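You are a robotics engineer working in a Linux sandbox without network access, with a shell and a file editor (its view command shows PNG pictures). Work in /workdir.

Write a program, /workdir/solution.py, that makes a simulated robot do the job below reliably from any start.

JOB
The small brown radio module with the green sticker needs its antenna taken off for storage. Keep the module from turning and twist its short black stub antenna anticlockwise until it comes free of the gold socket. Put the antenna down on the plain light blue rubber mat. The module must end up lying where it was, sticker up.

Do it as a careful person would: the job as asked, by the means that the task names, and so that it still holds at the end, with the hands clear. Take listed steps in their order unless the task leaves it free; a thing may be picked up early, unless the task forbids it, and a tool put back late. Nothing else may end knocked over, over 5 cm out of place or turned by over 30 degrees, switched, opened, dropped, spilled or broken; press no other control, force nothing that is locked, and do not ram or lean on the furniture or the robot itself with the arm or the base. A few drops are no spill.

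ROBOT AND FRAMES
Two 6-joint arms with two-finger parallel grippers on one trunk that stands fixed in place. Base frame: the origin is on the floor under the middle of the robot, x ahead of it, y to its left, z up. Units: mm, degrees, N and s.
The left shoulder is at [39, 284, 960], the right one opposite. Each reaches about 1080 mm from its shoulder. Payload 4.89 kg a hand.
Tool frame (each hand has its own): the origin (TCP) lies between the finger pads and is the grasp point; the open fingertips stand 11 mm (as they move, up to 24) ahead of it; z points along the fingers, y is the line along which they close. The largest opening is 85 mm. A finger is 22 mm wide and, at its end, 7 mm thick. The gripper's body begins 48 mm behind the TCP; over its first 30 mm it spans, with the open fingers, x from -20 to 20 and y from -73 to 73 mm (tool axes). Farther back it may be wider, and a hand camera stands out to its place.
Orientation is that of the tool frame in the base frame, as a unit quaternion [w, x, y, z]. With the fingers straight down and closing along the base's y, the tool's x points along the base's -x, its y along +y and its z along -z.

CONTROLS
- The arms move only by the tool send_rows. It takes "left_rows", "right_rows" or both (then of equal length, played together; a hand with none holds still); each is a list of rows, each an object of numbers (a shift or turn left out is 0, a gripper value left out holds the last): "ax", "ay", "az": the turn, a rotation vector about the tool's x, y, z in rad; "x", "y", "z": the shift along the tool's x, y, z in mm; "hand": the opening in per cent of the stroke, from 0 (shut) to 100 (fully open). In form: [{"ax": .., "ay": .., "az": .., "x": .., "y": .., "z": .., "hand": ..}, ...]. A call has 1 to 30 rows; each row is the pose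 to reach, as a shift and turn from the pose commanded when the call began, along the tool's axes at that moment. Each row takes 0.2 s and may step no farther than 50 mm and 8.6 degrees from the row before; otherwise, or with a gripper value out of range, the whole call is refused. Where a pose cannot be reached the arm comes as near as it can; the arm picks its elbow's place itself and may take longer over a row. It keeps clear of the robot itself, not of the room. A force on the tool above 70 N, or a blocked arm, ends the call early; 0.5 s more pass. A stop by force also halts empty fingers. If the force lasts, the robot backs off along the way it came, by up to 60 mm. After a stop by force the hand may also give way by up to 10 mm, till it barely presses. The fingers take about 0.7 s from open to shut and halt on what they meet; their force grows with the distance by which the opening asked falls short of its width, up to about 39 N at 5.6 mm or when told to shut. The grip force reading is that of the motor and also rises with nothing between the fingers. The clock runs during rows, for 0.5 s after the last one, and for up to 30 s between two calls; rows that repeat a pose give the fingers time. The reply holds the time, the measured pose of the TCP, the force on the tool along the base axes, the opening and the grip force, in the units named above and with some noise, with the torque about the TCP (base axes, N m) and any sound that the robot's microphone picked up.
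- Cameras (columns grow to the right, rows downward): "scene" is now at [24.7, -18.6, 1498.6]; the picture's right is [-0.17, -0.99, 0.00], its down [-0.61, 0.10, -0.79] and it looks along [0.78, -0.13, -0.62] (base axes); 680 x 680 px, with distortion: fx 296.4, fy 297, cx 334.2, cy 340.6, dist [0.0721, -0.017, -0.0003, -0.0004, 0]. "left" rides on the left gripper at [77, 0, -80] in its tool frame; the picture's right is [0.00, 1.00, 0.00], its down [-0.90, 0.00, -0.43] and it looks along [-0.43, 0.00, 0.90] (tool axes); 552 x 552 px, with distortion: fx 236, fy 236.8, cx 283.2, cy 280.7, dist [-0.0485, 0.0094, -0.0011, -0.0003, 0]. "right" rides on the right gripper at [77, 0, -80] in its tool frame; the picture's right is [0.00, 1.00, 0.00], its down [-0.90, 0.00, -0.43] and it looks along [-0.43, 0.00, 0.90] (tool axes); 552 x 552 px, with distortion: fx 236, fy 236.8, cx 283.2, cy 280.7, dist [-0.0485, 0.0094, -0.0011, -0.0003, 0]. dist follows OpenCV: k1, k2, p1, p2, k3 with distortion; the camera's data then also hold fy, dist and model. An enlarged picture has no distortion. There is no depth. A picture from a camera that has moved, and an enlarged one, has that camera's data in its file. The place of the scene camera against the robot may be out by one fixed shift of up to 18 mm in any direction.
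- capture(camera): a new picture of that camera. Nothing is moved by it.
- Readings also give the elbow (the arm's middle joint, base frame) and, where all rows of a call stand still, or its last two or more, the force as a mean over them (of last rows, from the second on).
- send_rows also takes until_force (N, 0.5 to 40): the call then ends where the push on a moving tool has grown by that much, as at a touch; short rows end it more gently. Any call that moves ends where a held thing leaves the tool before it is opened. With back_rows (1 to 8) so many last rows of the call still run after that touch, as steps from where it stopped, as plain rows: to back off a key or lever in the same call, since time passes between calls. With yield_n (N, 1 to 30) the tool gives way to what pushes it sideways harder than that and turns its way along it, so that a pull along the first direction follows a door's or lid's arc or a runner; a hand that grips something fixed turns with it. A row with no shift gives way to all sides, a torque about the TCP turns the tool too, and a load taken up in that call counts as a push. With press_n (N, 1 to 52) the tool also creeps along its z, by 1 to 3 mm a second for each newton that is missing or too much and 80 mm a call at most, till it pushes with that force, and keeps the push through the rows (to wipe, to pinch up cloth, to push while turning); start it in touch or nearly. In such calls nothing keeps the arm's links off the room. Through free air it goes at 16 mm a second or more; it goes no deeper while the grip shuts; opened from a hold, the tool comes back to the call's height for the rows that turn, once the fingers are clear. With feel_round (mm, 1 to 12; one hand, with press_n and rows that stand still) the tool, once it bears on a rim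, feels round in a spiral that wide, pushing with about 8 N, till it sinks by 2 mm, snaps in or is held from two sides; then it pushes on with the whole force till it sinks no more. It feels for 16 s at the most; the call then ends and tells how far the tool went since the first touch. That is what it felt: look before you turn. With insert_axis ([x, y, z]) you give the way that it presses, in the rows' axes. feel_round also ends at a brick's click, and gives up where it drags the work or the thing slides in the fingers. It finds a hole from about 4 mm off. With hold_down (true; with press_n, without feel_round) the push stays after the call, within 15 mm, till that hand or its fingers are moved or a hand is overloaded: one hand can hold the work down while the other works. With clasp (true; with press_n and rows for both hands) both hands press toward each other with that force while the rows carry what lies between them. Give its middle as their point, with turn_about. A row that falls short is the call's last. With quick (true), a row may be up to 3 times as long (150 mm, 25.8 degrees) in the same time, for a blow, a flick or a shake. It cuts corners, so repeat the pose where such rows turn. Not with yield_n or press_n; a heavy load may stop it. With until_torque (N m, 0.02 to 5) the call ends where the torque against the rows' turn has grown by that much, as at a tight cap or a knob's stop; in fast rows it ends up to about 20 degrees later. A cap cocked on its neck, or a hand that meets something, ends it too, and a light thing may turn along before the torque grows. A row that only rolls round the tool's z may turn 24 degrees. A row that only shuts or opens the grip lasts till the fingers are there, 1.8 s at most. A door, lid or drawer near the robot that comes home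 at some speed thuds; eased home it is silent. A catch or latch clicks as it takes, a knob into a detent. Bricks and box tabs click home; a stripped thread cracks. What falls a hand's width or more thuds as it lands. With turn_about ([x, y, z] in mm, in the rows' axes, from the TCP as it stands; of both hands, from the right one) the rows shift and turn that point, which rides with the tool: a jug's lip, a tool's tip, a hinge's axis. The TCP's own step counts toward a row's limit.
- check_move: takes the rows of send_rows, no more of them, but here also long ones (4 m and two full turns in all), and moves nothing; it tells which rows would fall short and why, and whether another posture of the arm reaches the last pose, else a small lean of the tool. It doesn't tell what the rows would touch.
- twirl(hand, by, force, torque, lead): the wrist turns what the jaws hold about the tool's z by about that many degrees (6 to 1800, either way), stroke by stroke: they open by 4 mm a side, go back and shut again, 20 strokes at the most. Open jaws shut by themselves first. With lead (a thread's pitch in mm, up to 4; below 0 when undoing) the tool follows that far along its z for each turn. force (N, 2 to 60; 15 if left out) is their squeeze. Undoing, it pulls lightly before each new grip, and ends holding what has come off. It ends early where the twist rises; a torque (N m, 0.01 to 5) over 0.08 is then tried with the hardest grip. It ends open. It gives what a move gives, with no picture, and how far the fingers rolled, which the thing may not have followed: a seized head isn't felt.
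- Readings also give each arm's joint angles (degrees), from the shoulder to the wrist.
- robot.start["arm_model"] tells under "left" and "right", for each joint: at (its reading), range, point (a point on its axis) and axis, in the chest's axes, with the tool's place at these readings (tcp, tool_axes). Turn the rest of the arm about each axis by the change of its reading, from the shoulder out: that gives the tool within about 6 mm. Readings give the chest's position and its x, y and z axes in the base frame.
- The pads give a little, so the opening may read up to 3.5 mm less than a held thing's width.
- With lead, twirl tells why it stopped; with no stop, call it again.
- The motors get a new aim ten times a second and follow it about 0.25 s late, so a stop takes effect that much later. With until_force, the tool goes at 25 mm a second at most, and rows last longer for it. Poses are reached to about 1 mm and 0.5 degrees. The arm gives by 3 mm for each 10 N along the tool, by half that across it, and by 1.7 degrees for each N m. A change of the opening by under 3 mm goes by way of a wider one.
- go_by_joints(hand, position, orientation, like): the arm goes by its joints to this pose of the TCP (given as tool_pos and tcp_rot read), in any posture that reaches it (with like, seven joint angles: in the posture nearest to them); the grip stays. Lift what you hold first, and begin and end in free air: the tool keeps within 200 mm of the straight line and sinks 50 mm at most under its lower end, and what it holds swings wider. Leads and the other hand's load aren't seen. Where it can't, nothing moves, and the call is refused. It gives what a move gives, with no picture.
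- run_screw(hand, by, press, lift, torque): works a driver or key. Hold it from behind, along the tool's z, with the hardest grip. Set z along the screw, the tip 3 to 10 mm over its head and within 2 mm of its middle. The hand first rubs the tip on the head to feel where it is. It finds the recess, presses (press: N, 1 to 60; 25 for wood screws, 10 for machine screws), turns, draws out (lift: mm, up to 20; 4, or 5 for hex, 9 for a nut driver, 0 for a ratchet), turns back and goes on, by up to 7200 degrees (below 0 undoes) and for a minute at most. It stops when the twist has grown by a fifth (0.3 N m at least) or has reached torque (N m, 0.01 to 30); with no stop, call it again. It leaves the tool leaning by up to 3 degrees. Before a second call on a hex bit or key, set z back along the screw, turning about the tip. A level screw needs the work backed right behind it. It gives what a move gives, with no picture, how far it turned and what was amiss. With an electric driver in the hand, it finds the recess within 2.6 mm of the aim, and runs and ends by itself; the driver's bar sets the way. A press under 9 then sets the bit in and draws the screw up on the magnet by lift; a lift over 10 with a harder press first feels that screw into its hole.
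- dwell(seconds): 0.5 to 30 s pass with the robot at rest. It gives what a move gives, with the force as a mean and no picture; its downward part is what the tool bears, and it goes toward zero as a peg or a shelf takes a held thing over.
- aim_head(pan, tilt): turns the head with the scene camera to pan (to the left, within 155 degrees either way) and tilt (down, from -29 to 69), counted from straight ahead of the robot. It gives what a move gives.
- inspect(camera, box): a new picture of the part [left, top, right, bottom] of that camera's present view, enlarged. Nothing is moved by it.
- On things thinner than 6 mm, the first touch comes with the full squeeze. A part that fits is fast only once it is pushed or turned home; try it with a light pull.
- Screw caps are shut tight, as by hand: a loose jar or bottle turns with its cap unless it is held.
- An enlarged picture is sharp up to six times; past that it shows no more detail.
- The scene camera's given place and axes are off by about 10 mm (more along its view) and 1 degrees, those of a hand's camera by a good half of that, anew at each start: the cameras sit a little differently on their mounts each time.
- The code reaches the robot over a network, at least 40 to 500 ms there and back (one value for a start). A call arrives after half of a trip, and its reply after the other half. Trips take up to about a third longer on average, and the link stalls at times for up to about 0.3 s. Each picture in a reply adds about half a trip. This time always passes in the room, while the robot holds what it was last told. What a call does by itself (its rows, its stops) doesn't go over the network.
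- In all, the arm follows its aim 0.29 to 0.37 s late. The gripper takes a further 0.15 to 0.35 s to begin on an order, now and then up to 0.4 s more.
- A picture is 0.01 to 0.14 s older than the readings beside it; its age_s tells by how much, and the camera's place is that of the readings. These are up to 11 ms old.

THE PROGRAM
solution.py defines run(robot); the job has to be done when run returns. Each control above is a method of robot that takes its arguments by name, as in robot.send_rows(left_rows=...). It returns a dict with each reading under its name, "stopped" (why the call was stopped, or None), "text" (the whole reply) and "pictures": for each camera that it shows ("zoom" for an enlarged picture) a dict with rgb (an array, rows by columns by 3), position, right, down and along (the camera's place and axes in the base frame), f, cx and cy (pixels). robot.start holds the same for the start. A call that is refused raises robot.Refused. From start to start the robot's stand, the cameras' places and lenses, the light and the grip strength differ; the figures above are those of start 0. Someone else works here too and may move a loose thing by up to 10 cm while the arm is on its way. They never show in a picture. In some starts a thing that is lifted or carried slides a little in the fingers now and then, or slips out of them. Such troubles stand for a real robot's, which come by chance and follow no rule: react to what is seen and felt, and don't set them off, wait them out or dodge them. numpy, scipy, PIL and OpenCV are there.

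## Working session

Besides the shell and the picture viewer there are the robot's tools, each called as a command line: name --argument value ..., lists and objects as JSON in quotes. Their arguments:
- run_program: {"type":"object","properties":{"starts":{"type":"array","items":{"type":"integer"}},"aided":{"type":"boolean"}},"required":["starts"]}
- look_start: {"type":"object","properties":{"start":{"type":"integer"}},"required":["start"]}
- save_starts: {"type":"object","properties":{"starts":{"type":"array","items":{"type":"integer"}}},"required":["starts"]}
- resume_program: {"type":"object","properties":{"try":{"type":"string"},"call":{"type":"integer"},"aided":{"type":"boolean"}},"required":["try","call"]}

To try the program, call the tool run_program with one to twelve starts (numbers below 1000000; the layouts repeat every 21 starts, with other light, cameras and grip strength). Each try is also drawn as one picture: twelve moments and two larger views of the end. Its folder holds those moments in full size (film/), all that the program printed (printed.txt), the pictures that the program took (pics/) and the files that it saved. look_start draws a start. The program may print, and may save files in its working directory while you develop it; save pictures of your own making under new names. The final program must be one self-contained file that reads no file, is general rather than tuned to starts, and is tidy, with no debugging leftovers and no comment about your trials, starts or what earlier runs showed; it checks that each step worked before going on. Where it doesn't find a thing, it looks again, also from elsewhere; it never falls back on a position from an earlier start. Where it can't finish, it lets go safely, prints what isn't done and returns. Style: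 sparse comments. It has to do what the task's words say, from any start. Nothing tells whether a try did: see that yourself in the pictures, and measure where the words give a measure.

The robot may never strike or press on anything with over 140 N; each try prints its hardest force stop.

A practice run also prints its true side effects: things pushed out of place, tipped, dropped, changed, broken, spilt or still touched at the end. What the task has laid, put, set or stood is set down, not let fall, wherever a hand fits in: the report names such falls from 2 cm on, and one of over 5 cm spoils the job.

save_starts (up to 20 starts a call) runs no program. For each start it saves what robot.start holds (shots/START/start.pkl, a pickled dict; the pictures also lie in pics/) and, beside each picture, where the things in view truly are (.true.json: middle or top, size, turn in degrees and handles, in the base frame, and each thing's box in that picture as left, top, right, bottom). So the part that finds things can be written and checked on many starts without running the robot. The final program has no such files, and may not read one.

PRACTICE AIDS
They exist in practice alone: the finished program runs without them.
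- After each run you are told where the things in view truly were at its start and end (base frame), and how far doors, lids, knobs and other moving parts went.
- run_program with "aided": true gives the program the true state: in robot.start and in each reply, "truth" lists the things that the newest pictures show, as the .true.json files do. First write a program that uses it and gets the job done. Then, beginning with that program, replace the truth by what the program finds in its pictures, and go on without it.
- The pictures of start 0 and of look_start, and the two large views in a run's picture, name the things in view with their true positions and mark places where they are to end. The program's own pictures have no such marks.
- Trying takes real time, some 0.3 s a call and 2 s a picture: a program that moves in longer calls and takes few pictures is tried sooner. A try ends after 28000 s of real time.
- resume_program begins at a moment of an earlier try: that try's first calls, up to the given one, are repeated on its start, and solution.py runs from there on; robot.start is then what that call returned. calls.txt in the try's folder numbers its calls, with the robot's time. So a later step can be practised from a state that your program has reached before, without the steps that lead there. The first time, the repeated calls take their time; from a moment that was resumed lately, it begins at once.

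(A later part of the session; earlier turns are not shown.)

run_program --starts '[1,2,3,4,5,6,7,8,9,10,11,12]' --aided true

```text
start 1: the program ran to its end; ended at 23 s after 15 calls; force stops 0; side effects: none; picture: runs/013_start1/film.png
truly, at the start (base frame, mm): radio module middle [741.0, 180.0, 805.0], turned 0.0 degrees; stub antenna middle [757.0, 171.0, 832.0], turned 0.0 degrees; blue repair board middle [740.0, -300.0, 801.0], turned -90.0 degrees; flux pen middle [826.0, -86.0, 806.0], turned -88.0 degrees; coin cell marked C middle [865.0, 528.0, 802.0], turned 30.0 degrees; dark red radio development board middle [998.0, 304.0, 808.0], turned 2.0 degrees; mini USB plug middle [996.0, 374.0, 811.0], turned -178.0 degrees; coin cell marked B middle [853.0, 564.0, 802.0], turned 30.0 degrees; soldering iron cord middle [957.0, -253.0, 807.0]; purple pasted board middle [915.0, -410.0, 801.0], turned -78.0 degrees; blue heat mat middle [900.0, -85.0, 801.0], turned -90.0 degrees; flux brush middle [881.0, 46.0, 806.0], turned -10.0 degrees; coin cell marked A middle [865.0, 600.0, 802.0], turned 30.0 degrees; alcohol dispenser middle [990.0, 65.0, 842.0], turned -90.0 degrees; three-wire serial plug middle [1077.0, 272.0, 816.0], turned 91.0 degrees; black USB lead middle [1047.0, 455.0, 818.0]
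truly, at the end (base frame, mm): radio module middle [741.0, 180.0, 805.0], turned 0.0 degrees; stub antenna middle [757.0, 171.0, 832.0], turned 0.0 degrees; flux brush middle [881.0, 46.0, 806.0], turned -10.0 degrees; alcohol dispenser middle [990.0, 65.0, 842.0], turned -90.0 degrees; flux pen middle [826.0, -86.0, 806.0], turned -88.0 degrees; dark red radio development board middle [998.0, 304.0, 808.0], turned 2.0 degrees; blue heat mat middle [900.0, -85.0, 801.0], turned -90.0 degrees; mini USB plug middle [996.0, 374.0, 811.0], turned -178.0 degrees; three-wire serial plug middle [1077.0, 272.0, 816.0], turned 91.0 degrees; clogged fume filter middle [1029.0, -72.0, 882.0], turned -90.0 degrees; red computer serial wire middle [1074.0, 345.0, 806.0]; white computer serial wire middle [1076.0, 345.0, 806.0]; yellow computer serial wire middle [1077.0, 345.0, 807.0]; blue computer board middle [1103.0, 299.0, 815.0], turned 1.0 degrees; fume fan middle [1050.0, -72.0, 869.0], turned -90.0 degrees; coin cell marked C middle [865.0, 528.0, 802.0], turned 30.0 degrees

start 2: the program ran to its end; ended at 25 s after 15 calls; force stops 0; side effects: none; picture: runs/013_start2/film.png
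truly, at the start (base frame, mm): radio module middle [791.0, 130.0, 805.0], turned 0.0 degrees; blue repair board middle [790.0, -350.0, 801.0], turned -90.0 degrees; stub antenna middle [807.0, 121.0, 832.0], turned 0.0 degrees; flux pen middle [876.0, -135.0, 806.0], turned -88.0 degrees; purple pasted board middle [965.0, -460.0, 801.0], turned -78.0 degrees; soldering iron cord middle [1008.0, -303.0, 807.0]; blue heat mat middle [950.0, -135.0, 801.0], turned -90.0 degrees; TARE key middle [911.0, -653.0, 822.0], slid to -0.0 (shut 0.0, open 2.0); solder reel middle [1045.0, -445.0, 813.0], turned -70.0 degrees; parts scale middle [965.0, -615.0, 811.0], turned -90.0 degrees
truly, at the end (base frame, mm): radio module middle [791.0, 130.0, 805.0], turned 0.0 degrees; stub antenna middle [807.0, 121.0, 832.0], turned 0.0 degrees; flux brush middle [931.0, -3.0, 806.0], turned -10.0 degrees; alcohol dispenser middle [1040.0, 15.0, 842.0], turned -90.0 degrees; flux pen middle [876.0, -135.0, 806.0], turned -88.0 degrees; dark red radio development board middle [1048.0, 255.0, 808.0], turned 2.0 degrees; blue heat mat middle [950.0, -135.0, 801.0], turned -90.0 degrees; mini USB plug middle [1046.0, 324.0, 811.0], turned -178.0 degrees; clogged fume filter middle [1080.0, -122.0, 882.0], turned -90.0 degrees; red computer serial wire middle [1124.0, 295.0, 806.0]; white computer serial wire middle [1126.0, 295.0, 806.0]; yellow computer serial wire middle [1127.0, 295.0, 807.0]; blue computer board middle [1153.0, 249.0, 815.0], turned 1.0 degrees; fume fan middle [1100.0, -122.0, 869.0], turned -90.0 degrees; black USB-A plug middle [1151.0, 310.0, 821.0], turned -179.0 degrees; computer power lead middle [1211.0, 111.0, 813.0]
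truly, parts that move: TARE key slides from 0 (shut) to 2 (open) mm: -0 at the start, -0 to -0 on the way, -0 at the end

start 3: the program ran to its end; ended at 31 s after 15 calls; force stops 0; side effects: none; picture: runs/013_start3/film.png
truly, at the start (base frame, mm): radio module middle [791.0, 80.0, 805.0], turned 0.0 degrees; stub antenna middle [807.0, 71.0, 832.0], turned 0.0 degrees; blue repair board middle [790.0, -400.0, 801.0], turned -90.0 degrees
truly, at the end (base frame, mm): radio module middle [791.0, 80.0, 805.0], turned 0.0 degrees; stub antenna middle [807.0, 71.0, 832.0], turned 0.0 degrees; flux brush middle [931.0, -54.0, 806.0], turned -10.0 degrees; alcohol dispenser middle [1040.0, -35.0, 842.0], turned -90.0 degrees; flux pen middle [876.0, -186.0, 806.0], turned -88.0 degrees; dark red radio development board middle [1048.0, 204.0, 808.0], turned 2.0 degrees; blue heat mat middle [950.0, -185.0, 801.0], turned -90.0 degrees; mini USB plug middle [1046.0, 274.0, 811.0], turned -178.0 degrees; clogged fume filter middle [1079.0, -172.0, 882.0], turned -90.0 degrees; red computer serial wire middle [1124.0, 245.0, 806.0]; blue computer board middle [1153.0, 199.0, 815.0], turned 1.0 degrees; fume fan middle [1100.0, -172.0, 869.0], turned -90.0 degrees; coin cell marked C middle [915.0, 428.0, 802.0], turned 30.0 degrees; black USB-A plug middle [1151.0, 260.0, 821.0], turned -179.0 degrees; computer power lead middle [1211.0, 61.0, 813.0]; orange mains cable middle [1206.0, 1.0, 805.0]

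start 4: the program ran to its end; ended at 29 s after 15 calls; force stops 0; side effects: none; picture: runs/013_start4/film.png
truly, at the start (base frame, mm): radio module middle [741.0, 180.0, 805.0], turned 0.0 degrees; blue repair board middle [740.0, -300.0, 801.0], turned -90.0 degrees; flux pen middle [826.0, -86.0, 806.0], turned -88.0 degrees; stub antenna middle [757.0, 171.0, 832.0], turned 0.0 degrees; blue heat mat middle [900.0, -85.0, 801.0], turned -90.0 degrees; soldering iron cord middle [957.0, -253.0, 807.0]; flux brush middle [881.0, 46.0, 806.0], turned -10.0 degrees; coin cell marked A middle [865.0, 600.0, 802.0], turned 30.0 degrees; purple pasted board middle [915.0, -410.0, 801.0], turned -78.0 degrees; clogged fume filter middle [1029.0, -72.0, 882.0], turned -90.0 degrees; mini USB plug middle [996.0, 374.0, 811.0], turned -178.0 degrees; dark red radio development board middle [998.0, 304.0, 808.0], turned 2.0 degrees; fume fan middle [1050.0, -72.0, 869.0], turned -90.0 degrees
truly, at the end (base frame, mm): radio module middle [741.0, 180.0, 805.0], turned 0.0 degrees; stub antenna middle [757.0, 171.0, 832.0], turned 0.0 degrees; flux brush middle [881.0, 46.0, 806.0], turned -10.0 degrees; alcohol dispenser middle [990.0, 65.0, 842.0], turned -90.0 degrees; flux pen middle [826.0, -86.0, 806.0], turned -88.0 degrees; dark red radio development board middle [998.0, 304.0, 808.0], turned 2.0 degrees; blue heat mat middle [900.0, -85.0, 801.0], turned -90.0 degrees; mini USB plug middle [996.0, 374.0, 811.0], turned -178.0 degrees; clogged fume filter middle [1029.0, -72.0, 882.0], turned -90.0 degrees; red computer serial wire middle [1074.0, 345.0, 806.0]; white computer serial wire middle [1076.0, 345.0, 806.0]; yellow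 computer serial wire middle [1077.0, 345.0, 807.0]; blue computer board middle [1103.0, 299.0, 815.0], turned 1.0 degrees; fume fan middle [1050.0, -72.0, 869.0], turned -90.0 degrees; black USB-A plug middle [1101.0, 360.0, 821.0], turned -179.0 degrees; black power plug middle [1142.0, 268.0, 811.0], turned 91.0 degrees

start 5: the program ran to its end; ended at 25 s after 15 calls; force stops 0; side effects: none; picture: runs/013_start5/film.png
truly, at the start (base frame, mm): radio module middle [791.0, 130.0, 805.0], turned 0.0 degrees; stub antenna middle [807.0, 121.0, 832.0], turned 0.0 degrees; blue repair board middle [790.0, -350.0, 801.0], turned -90.0 degrees; coin cell marked C middle [915.0, 478.0, 802.0], turned 30.0 degrees; coin cell marked B middle [903.0, 514.0, 802.0], turned 30.0 degrees; flux pen middle [876.0, -136.0, 806.0], turned -88.0 degrees; coin cell marked A middle [915.0, 550.0, 802.0], turned 30.0 degrees
truly, at the end (base frame, mm): radio module middle [791.0, 130.0, 805.0], turned 0.0 degrees; stub antenna middle [807.0, 121.0, 832.0], turned 0.0 degrees; flux brush middle [931.0, -4.0, 806.0], turned -10.0 degrees; alcohol dispenser middle [1040.0, 15.0, 842.0], turned -90.0 degrees; flux pen middle [876.0, -136.0, 806.0], turned -88.0 degrees; dark red radio development board middle [1048.0, 254.0, 808.0], turned 2.0 degrees; blue heat mat middle [950.0, -135.0, 801.0], turned -90.0 degrees; mini USB plug middle [1046.0, 324.0, 811.0], turned -178.0 degrees; clogged fume filter middle [1079.0, -122.0, 882.0], turned -90.0 degrees; red computer serial wire middle [1124.0, 295.0, 806.0]; white computer serial wire middle [1126.0, 295.0, 806.0]; yellow computer serial wire middle [1127.0, 295.0, 807.0]; blue computer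 board middle [1153.0, 249.0, 815.0], turned 1.0 degrees; fume fan middle [1100.0, -122.0, 869.0], turned -90.0 degrees; coin cell marked C middle [915.0, 478.0, 802.0], turned 30.0 degrees; black USB-A plug middle [1151.0, 310.0, 821.0], turned -179.0 degrees

start 6: the program ran to its end; ended at 24 s after 15 calls; force stops 0; side effects: none; picture: runs/013_start6/film.png
truly, at the start (base frame, mm): radio module middle [791.0, 80.0, 805.0], turned 0.0 degrees; stub antenna middle [807.0, 71.0, 832.0], turned 0.0 degrees; blue repair board middle [790.0, -400.0, 801.0], turned -90.0 degrees; flux pen middle [876.0, -185.0, 806.0], turned -88.0 degrees
truly, at the end (base frame, mm): radio module middle [791.0, 80.0, 805.0], turned 0.0 degrees; stub antenna middle [807.0, 71.0, 832.0], turned 0.0 degrees; flux brush middle [931.0, -53.0, 806.0], turned -10.0 degrees; alcohol dispenser middle [1040.0, -35.0, 842.0], turned -90.0 degrees; flux pen middle [876.0, -185.0, 806.0], turned -88.0 degrees; dark red radio development board middle [1048.0, 205.0, 808.0], turned 2.0 degrees; blue heat mat middle [950.0, -185.0, 801.0], turned -90.0 degrees; mini USB plug middle [1046.0, 274.0, 811.0], turned -178.0 degrees; clogged fume filter middle [1080.0, -172.0, 882.0], turned -90.0 degrees; blue computer board middle [1153.0, 199.0, 815.0], turned 1.0 degrees; fume fan middle [1100.0, -172.0, 869.0], turned -90.0 degrees; black USB-A plug middle [1151.0, 260.0, 821.0], turned -179.0 degrees; computer power lead middle [1211.0, 61.0, 813.0]; orange mains cable middle [1206.0, 1.0, 805.0]; black USB lead middle [1096.0, 356.0, 818.0]; black USB lead middle [1149.0, 312.0, 815.0]
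truly, parts that move: inner whip antenna turns from 0 (shut) to 90 (open) degrees: 87.9 at the start, 87.9 to 87.9 on the way, 87.9 at the end; inner antenna swivel turns from 0 (shut) to 100 (open) degrees: -0 at the start, -0 to -0 on the way, -0 at the end; soldering station switch turns from -12 (shut) to 12 (open) degrees: -12 at the start, -12 to -12 on the way, -12 at the end

start 7: the program ran to its end; ended at 25 s after 15 calls; force stops 0; side effects: none; picture: runs/013_start7/film.png
truly, at the start (base frame, mm): radio module middle [741.0, 180.0, 805.0], turned 0.0 degrees; blue repair board middle [740.0, -300.0, 801.0], turned -90.0 degrees; stub antenna middle [757.0, 171.0, 832.0], turned 0.0 degrees; flux pen middle [826.0, -86.0, 806.0], turned -88.0 degrees; purple pasted board middle [915.0, -410.0, 801.0], turned -78.0 degrees; soldering iron cord middle [957.0, -253.0, 807.0]; blue heat mat middle [900.0, -85.0, 801.0], turned -90.0 degrees
truly, at the end (base frame, mm): radio module middle [741.0, 180.0, 805.0], turned 0.0 degrees; stub antenna middle [757.0, 171.0, 832.0], turned 0.0 degrees; flux brush middle [881.0, 46.0, 806.0], turned -10.0 degrees; alcohol dispenser middle [990.0, 65.0, 842.0], turned -90.0 degrees; flux pen middle [826.0, -86.0, 806.0], turned -88.0 degrees; dark red radio development board middle [998.0, 304.0, 808.0], turned 2.0 degrees; blue heat mat middle [900.0, -85.0, 801.0], turned -90.0 degrees; mini USB plug middle [996.0, 374.0, 811.0], turned -178.0 degrees; clogged fume filter middle [1029.0, -72.0, 882.0], turned -90.0 degrees; red computer serial wire middle [1074.0, 345.0, 806.0]; white computer serial wire middle [1076.0, 345.0, 806.0]; yellow computer serial wire middle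 [1077.0, 345.0, 807.0]; blue computer board middle [1103.0, 299.0, 815.0], turned 1.0 degrees; fume fan middle [1050.0, -72.0, 869.0], turned -90.0 degrees; coin cell marked C middle [865.0, 528.0, 802.0], turned 30.0 degrees; black USB-A plug middle [1101.0, 360.0, 821.0], turned -179.0 degrees
truly, parts that move: fume fan switch turns from -12 (shut) to 12 (open) degrees: -12 at the start, -12 to -12 on the way, -12 at the end

start 8: the program ran to its end; ended at 24 s after 15 calls; force stops 0; side effects: none; picture: runs/013_start8/film.png
truly, at the start (base frame, mm): radio module middle [791.0, 130.0, 805.0], turned 0.0 degrees; stub antenna middle [807.0, 121.0, 832.0], turned 0.0 degrees; blue repair board middle [790.0, -350.0, 801.0], turned -90.0 degrees; flux pen middle [876.0, -136.0, 806.0], turned -88.0 degrees; blue heat mat middle [950.0, -135.0, 801.0], turned -90.0 degrees
truly, at the end (base frame, mm): radio module middle [791.0, 130.0, 805.0], turned 0.0 degrees; stub antenna middle [807.0, 121.0, 832.0], turned 0.0 degrees; flux brush middle [931.0, -4.0, 806.0], turned -10.0 degrees; alcohol dispenser middle [1040.0, 15.0, 842.0], turned -90.0 degrees; flux pen middle [876.0, -136.0, 806.0], turned -88.0 degrees; dark red radio development board middle [1048.0, 254.0, 808.0], turned 2.0 degrees; blue heat mat middle [950.0, -135.0, 801.0], turned -90.0 degrees; mini USB plug middle [1046.0, 324.0, 811.0], turned -178.0 degrees; clogged fume filter middle [1079.0, -122.0, 882.0], turned -90.0 degrees; red computer serial wire middle [1124.0, 295.0, 806.0]; white computer serial wire middle [1126.0, 295.0, 806.0]; yellow computer serial wire middle [1127.0, 295.0, 807.0]; blue computer board middle [1153.0, 249.0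, 815.0], turned 1.0 degrees; fume fan middle [1100.0, -122.0, 869.0], turned -90.0 degrees; black USB-A plug middle [1151.0, 310.0, 821.0], turned -179.0 degrees; computer power lead middle [1211.0, 111.0, 813.0]

start 9: the program ran to its end; ended at 30 s after 15 calls; force stops 0; side effects: none; picture: runs/013_start9/film.png
truly, at the start (base frame, mm): radio module middle [791.0, 80.0, 805.0], turned 0.0 degrees; blue repair board middle [790.0, -400.0, 801.0], turned -90.0 degrees; flux pen middle [876.0, -186.0, 806.0], turned -88.0 degrees; stub antenna middle [807.0, 71.0, 832.0], turned 0.0 degrees; purple pasted board middle [965.0, -510.0, 801.0], turned -78.0 degrees; soldering iron cord middle [1007.0, -353.0, 807.0]; blue heat mat middle [950.0, -185.0, 801.0], turned -90.0 degrees
truly, at the end (base frame, mm): radio module middle [791.0, 80.0, 805.0], turned 0.0 degrees; stub antenna middle [807.0, 71.0, 832.0], turned 0.0 degrees; flux brush middle [931.0, -54.0, 806.0], turned -10.0 degrees; alcohol dispenser middle [1040.0, -35.0, 842.0], turned -90.0 degrees; flux pen middle [876.0, -186.0, 806.0], turned -88.0 degrees; dark red radio development board middle [1048.0, 204.0, 808.0], turned 2.0 degrees; blue heat mat middle [950.0, -185.0, 801.0], turned -90.0 degrees; mini USB plug middle [1046.0, 274.0, 811.0], turned -178.0 degrees; clogged fume filter middle [1079.0, -172.0, 882.0], turned -90.0 degrees; red computer serial wire middle [1124.0, 245.0, 806.0]; white computer serial wire middle [1126.0, 245.0, 806.0]; yellow computer serial wire middle [1127.0, 245.0, 807.0]; blue computer board middle [1153.0, 199.0, 815.0], turned 1.0 degrees; fume fan middle [1100.0, -172.0, 869.0], turned -90.0 degrees; coin cell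 marked C middle [915.0, 428.0, 802.0], turned 30.0 degrees; black USB-A plug middle [1151.0, 260.0, 821.0], turned -179.0 degrees
'top_z': 821.0} {'name': 'black USB lead', 'centre': [1096.0, 355.0, 818.0], 'corners': [[1144.0, 346.0, 806.0], [1130.0, 397.0, 818.0], [1047.0, 301.0, 812.0], [1046.0, 290.0, 811.0]], 'top_z': 827.0}
MOVED None {'name': 'black USB lead', 'centre': [1096.0, 355.0, 818.0], 'corners': [[1144.0, 346.0, 806.0], [1130.0, 397.0, 818.0], [1047.0, 301.0, 812.0], [1046.0, 290.0, 811.0]], 'top_z': 827.0} {'name': 'black USB lead', 'centre': [1149.0, 311.0, 815.0], 'corners': [[1151.0, 283.0, 821.0], [1148.0, 340.0, 809.0], [1148.0, 340.0, 809.0], [1151.0, 283.0, 821.0]], 'top_z': 821.0}
MOVED None {'name': 'black USB lead', 'centre': [1149.0, 311.0, 815.0], 'corners': [[1151.0, 283.0, 821.0], [1148.0, 340.0, 809.0], [1148.0, 340.0, 809.0], [1151.0, 283.0, 821.0]], 'top_z': 821.0} {'name': 'black USB lead', 'centre': [1096.0, 355.0, 818.0], 'corners': [[1144.0, 346.0, 806.0], [1130.0, 397.0, 818.0], [1047.0, 301.0, 812.0], [1046.0, 290.0, 811.0]], 'top_z': 827.0}
MOVED 22.9 {'name': 'black USB lead', 'centre': [1096.0, 355.0, 818.0], 'corners': [[1144.0, 346.0, 806.0], [1130.0, 397.0, 818.0], [1047.0, 301.0, 812.0], [1046.0, 290.0, 811.0]], 'top_z': 827.0} {'name': 'black USB lead', 'centre': [1149.0, 311.0, 815.0], 'corners': [[1151.0, 283.0, 821.0], [1148.0, 340.0, 809.0], [1148.0, 340.0, 809.0], [1151.0, 283.0, 821.0]], 'top_z': 821.0}
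MOVED 25.2 {'name': 'black USB lead', 'centre': [1149.0, 311.0, 815.0], 'corners': [[1151.0, 283.0, 821.0], [1148.0, 340.0, 809.0], [1148.0, 340.0, 809.0], [1151.0, 283.0, 821.0]], 'top_z': 821.0} {'name': 'black USB lead', 'centre': [1096.0, 355.0, 818.0], 'corners': [[1144.0, 346.0, 806.0], [1130.0, 397.0, 818.0], [1047.0, 301.0, 812.0], [1046.0, 290.0, 811.0]], 'top_z': 827.0}
MOVED None {'name': 'black USB lead', 'centre': [1096.0, 355.0, 818.0], 'corners': [[1144.0, 346.0, 806.0], [1130.0, 397.0, 818.0], [1047.0, 301.0, 812.0], [1046.0, 290.0, 811.0]], 'top_z': 827.0} {'name': 'black USB lead', 'centre': [1149.0, 311.0, 815.0], 'corners': [[1151.0, 283.0, 821.0], [1148.0, 340.0, 809.0], [1148.0, 340.0, 809.0], [1151.0, 283.0, 821.0]], 'top_z': 821.0}
MOVED None {'name': 'black USB lead', 'centre': [1149.0, 311.0, 815.0], 'corners': [[1151.0, 283.0, 821.0], [1148.0, 340.0, 809.0], [1148.0, 340.0, 809.0], [1151.0, 283.0, 821.0]], 'top_z': 821.0} {'name': 'black USB lead', 'centre': [1096.0, 355.0, 818.0], 'corners': [[1144.0, 346.0, 806.0], [1130.0, 397.0, 818.0], [1047.0, 301.0, 812.0], [1046.0, 290.0, 811.0]], 'top_z': 827.0}

start 10: the program ran to its end; ended at 26 s after 15 calls; force stops 0; side effects: none; picture: runs/013_start10/film.png
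truly, at the start (base frame, mm): radio module middle [741.0, 180.0, 805.0], turned 0.0 degrees; stub antenna middle [757.0, 171.0, 832.0], turned 0.0 degrees; blue repair board middle [740.0, -300.0, 801.0], turned -90.0 degrees; flux pen middle [826.0, -86.0, 806.0], turned -88.0 degrees; blue heat mat middle [900.0, -85.0, 801.0], turned -90.0 degrees; soldering iron cord middle [957.0, -253.0, 807.0]; purple pasted board middle [915.0, -410.0, 801.0], turned -78.0 degrees; flux brush middle [881.0, 46.0, 806.0], turned -10.0 degrees; coin cell marked C middle [865.0, 528.0, 802.0], turned 30.0 degrees; dark red radio development board middle [998.0, 304.0, 808.0], turned 2.0 degrees; clogged fume filter middle [1029.0, -72.0, 882.0], turned -90.0 degrees; coin cell marked B middle [853.0, 564.0, 802.0], turned 30.0 degrees
truly, at the end (base frame, mm): radio module middle [741.0, 180.0, 805.0], turned 0.0 degrees; stub antenna middle [757.0, 171.0, 832.0], turned 0.0 degrees; flux brush middle [881.0, 46.0, 806.0], turned -10.0 degrees; alcohol dispenser middle [990.0, 65.0, 842.0], turned -90.0 degrees; flux pen middle [826.0, -86.0, 806.0], turned -88.0 degrees; dark red radio development board middle [998.0, 304.0, 808.0], turned 2.0 degrees; blue heat mat middle [900.0, -85.0, 801.0], turned -90.0 degrees; mini USB plug middle [996.0, 374.0, 811.0], turned -178.0 degrees; clogged fume filter middle [1029.0, -72.0, 882.0], turned -90.0 degrees; red computer serial wire middle [1074.0, 345.0, 806.0]; white computer serial wire middle [1076.0, 345.0, 806.0]; yellow computer serial wire middle [1077.0, 345.0, 807.0]; blue computer board middle [1103.0, 299.0, 815.0], turned 1.0 degrees; fume fan middle [1050.0, -72.0, 869.0], turned -90.0 degrees; coin cell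 marked C middle [865.0, 528.0, 802.0], turned 30.0 degrees; black USB-A plug middle [1101.0, 360.0, 821.0], turned -179.0 degrees

start 11: the program ran to its end; ended at 25 s after 15 calls; force stops 0; side effects: none; picture: runs/013_start11/film.png
truly, at the start (base frame, mm): radio module middle [791.0, 130.0, 805.0], turned 0.0 degrees; blue repair board middle [790.0, -350.0, 801.0], turned -90.0 degrees; stub antenna middle [807.0, 121.0, 832.0], turned 0.0 degrees; flux pen middle [876.0, -136.0, 806.0], turned -88.0 degrees; mini USB plug middle [1046.0, 324.0, 811.0], turned -178.0 degrees; dark red radio development board middle [1048.0, 254.0, 808.0], turned 2.0 degrees; purple pasted board middle [965.0, -460.0, 801.0], turned -78.0 degrees; blue heat mat middle [950.0, -135.0, 801.0], turned -90.0 degrees; soldering iron cord middle [1007.0, -303.0, 807.0]
truly, at the end (base frame, mm): radio module middle [791.0, 130.0, 805.0], turned 0.0 degrees; stub antenna middle [807.0, 121.0, 832.0], turned 0.0 degrees; flux brush middle [931.0, -4.0, 806.0], turned -10.0 degrees; alcohol dispenser middle [1040.0, 15.0, 842.0], turned -90.0 degrees; flux pen middle [876.0, -136.0, 806.0], turned -88.0 degrees; dark red radio development board middle [1048.0, 254.0, 808.0], turned 2.0 degrees; blue heat mat middle [950.0, -135.0, 801.0], turned -90.0 degrees; mini USB plug middle [1046.0, 324.0, 811.0], turned -178.0 degrees; clogged fume filter middle [1079.0, -122.0, 882.0], turned -90.0 degrees; red computer serial wire middle [1124.0, 295.0, 806.0]; white computer serial wire middle [1126.0, 295.0, 806.0]; yellow computer serial wire middle [1127.0, 295.0, 807.0]; blue computer board middle [1153.0, 249.0, 815.0], turned 1.0 degrees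; fume fan middle [1100.0, -122.0, 869.0], turned -90.0 degrees; coin cell marked C middle [915.0, 478.0, 802.0], turned 30.0 degrees; black USB-A plug middle [1151.0, 310.0, 821.0], turned -179.0 degrees
'top_z': 821.0} {'name': 'black USB lead', 'centre': [1096.0, 405.0, 818.0], 'corners': [[1144.0, 396.0, 806.0], [1130.0, 447.0, 818.0], [1047.0, 351.0, 812.0], [1046.0, 340.0, 811.0]], 'top_z': 827.0}
MOVED None {'name': 'black USB lead', 'centre': [1096.0, 405.0, 818.0], 'corners': [[1144.0, 396.0, 806.0], [1130.0, 447.0, 818.0], [1047.0, 351.0, 812.0], [1046.0, 340.0, 811.0]], 'top_z': 827.0} {'name': 'black USB lead', 'centre': [1149.0, 361.0, 815.0], 'corners': [[1151.0, 333.0, 821.0], [1148.0, 390.0, 809.0], [1148.0, 390.0, 809.0], [1151.0, 333.0, 821.0]], 'top_z': 821.0}
MOVED None {'name': 'black USB lead', 'centre': [1149.0, 361.0, 815.0], 'corners': [[1151.0, 333.0, 821.0], [1148.0, 390.0, 809.0], [1148.0, 390.0, 809.0], [1151.0, 333.0, 821.0]], 'top_z': 821.0} {'name': 'black USB lead', 'centre': [1096.0, 405.0, 818.0], 'corners': [[1144.0, 396.0, 806.0], [1130.0, 447.0, 818.0], [1047.0, 351.0, 812.0], [1046.0, 340.0, 811.0]], 'top_z': 827.0}
MOVED 18.9 {'name': 'black USB lead', 'centre': [1096.0, 405.0, 818.0], 'corners': [[1144.0, 396.0, 806.0], [1130.0, 447.0, 818.0], [1047.0, 351.0, 812.0], [1046.0, 340.0, 811.0]], 'top_z': 827.0} {'name': 'black USB lead', 'centre': [1149.0, 361.0, 815.0], 'corners': [[1151.0, 333.0, 821.0], [1148.0, 390.0, 809.0], [1148.0, 390.0, 809.0], [1151.0, 333.0, 821.0]], 'top_z': 821.0}
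MOVED 20.9 {'name': 'black USB lead', 'centre': [1149.0, 361.0, 815.0], 'corners': [[1151.0, 333.0, 821.0], [1148.0, 390.0, 809.0], [1148.0, 390.0, 809.0], [1151.0, 333.0, 821.0]], 'top_z': 821.0} {'name': 'black USB lead', 'centre': [1096.0, 405.0, 818.0], 'corners': [[1144.0, 396.0, 806.0], [1130.0, 447.0, 818.0], [1047.0, 351.0, 812.0], [1046.0, 340.0, 811.0]], 'top_z': 827.0}
MOVED None {'name': 'black USB lead', 'centre': [1096.0, 405.0, 818.0], 'corners': [[1144.0, 396.0, 806.0], [1130.0, 447.0, 818.0], [1047.0, 351.0, 812.0], [1046.0, 340.0, 811.0]], 'top_z': 827.0} {'name': 'black USB lead', 'centre': [1149.0, 361.0, 815.0], 'corners': [[1151.0, 333.0, 821.0], [1148.0, 390.0, 809.0], [1148.0, 390.0, 809.0], [1151.0, 333.0, 821.0]], 'top_z': 821.0}
MOVED None {'name': 'black USB lead', 'centre': [1149.0, 361.0, 815.0], 'corners': [[1151.0, 333.0, 821.0], [1148.0, 390.0, 809.0], [1148.0, 390.0, 809.0], [1151.0, 333.0, 821.0]], 'top_z': 821.0} {'name': 'black USB lead', 'centre': [1096.0, 405.0, 818.0], 'corners': [[1144.0, 396.0, 806.0], [1130.0, 447.0, 818.0], [1047.0, 351.0, 812.0], [1046.0, 340.0, 811.0]], 'top_z': 827.0}

start 12: the program ran to its end; ended at 29 s after 15 calls; force stops 0; side effects: none; picture: runs/013_start12/film.png
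truly, at the start (base frame, mm): radio module middle [791.0, 80.0, 805.0], turned 0.0 degrees; stub antenna middle [807.0, 71.0, 832.0], turned 0.0 degrees; blue repair board middle [790.0, -400.0, 801.0], turned -90.0 degrees; flux pen middle [876.0, -186.0, 806.0], turned -88.0 degrees
truly, at the end (base frame, mm): radio module middle [791.0, 80.0, 805.0], turned 0.0 degrees; stub antenna middle [807.0, 71.0, 832.0], turned 0.0 degrees; flux brush middle [931.0, -54.0, 806.0], turned -10.0 degrees; alcohol dispenser middle [1040.0, -35.0, 842.0], turned -90.0 degrees; flux pen middle [876.0, -186.0, 806.0], turned -88.0 degrees; dark red radio development board middle [1048.0, 204.0, 808.0], turned 2.0 degrees; blue heat mat middle [950.0, -185.0, 801.0], turned -90.0 degrees; mini USB plug middle [1046.0, 274.0, 811.0], turned -178.0 degrees; clogged fume filter middle [1079.0, -172.0, 882.0], turned -90.0 degrees; red computer serial wire middle [1124.0, 245.0, 806.0]; white computer serial wire middle [1126.0, 245.0, 806.0]; yellow computer serial wire middle [1127.0, 245.0, 807.0]; blue computer board middle [1153.0, 199.0, 815.0], turned 1.0 degrees; fume fan middle [1100.0, -172.0, 869.0], turned -90.0 degrees; black USB-A plug middle [1151.0, 260.0, 821.0], turned -179.0 degrees; computer power lead middle [1211.0, 61.0, 813.0]
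```

```bash
cd /workdir; grep -h MOVED runs/013_*/printed.txt | grep -v "black USB lead" | cut -c1-200; python3 - <<'EOF'
import pickle, numpy as np, cv2
rows=[]
for s in (1,2,3,4,5,6,7,8,9,10,11,12):
    V=pickle.load(open(f'runs/013_start{s}/views.pkl','rb'))
    rows.append(np.vstack([cv2.resize(v[1]['rgb'],(190,190),interpolation=cv2.INTER_AREA) for v in V]))
cv2.imwrite('pics/a.png',np.hstack(rows)[...,::-1])
EOF
```

```text
(no output)
```

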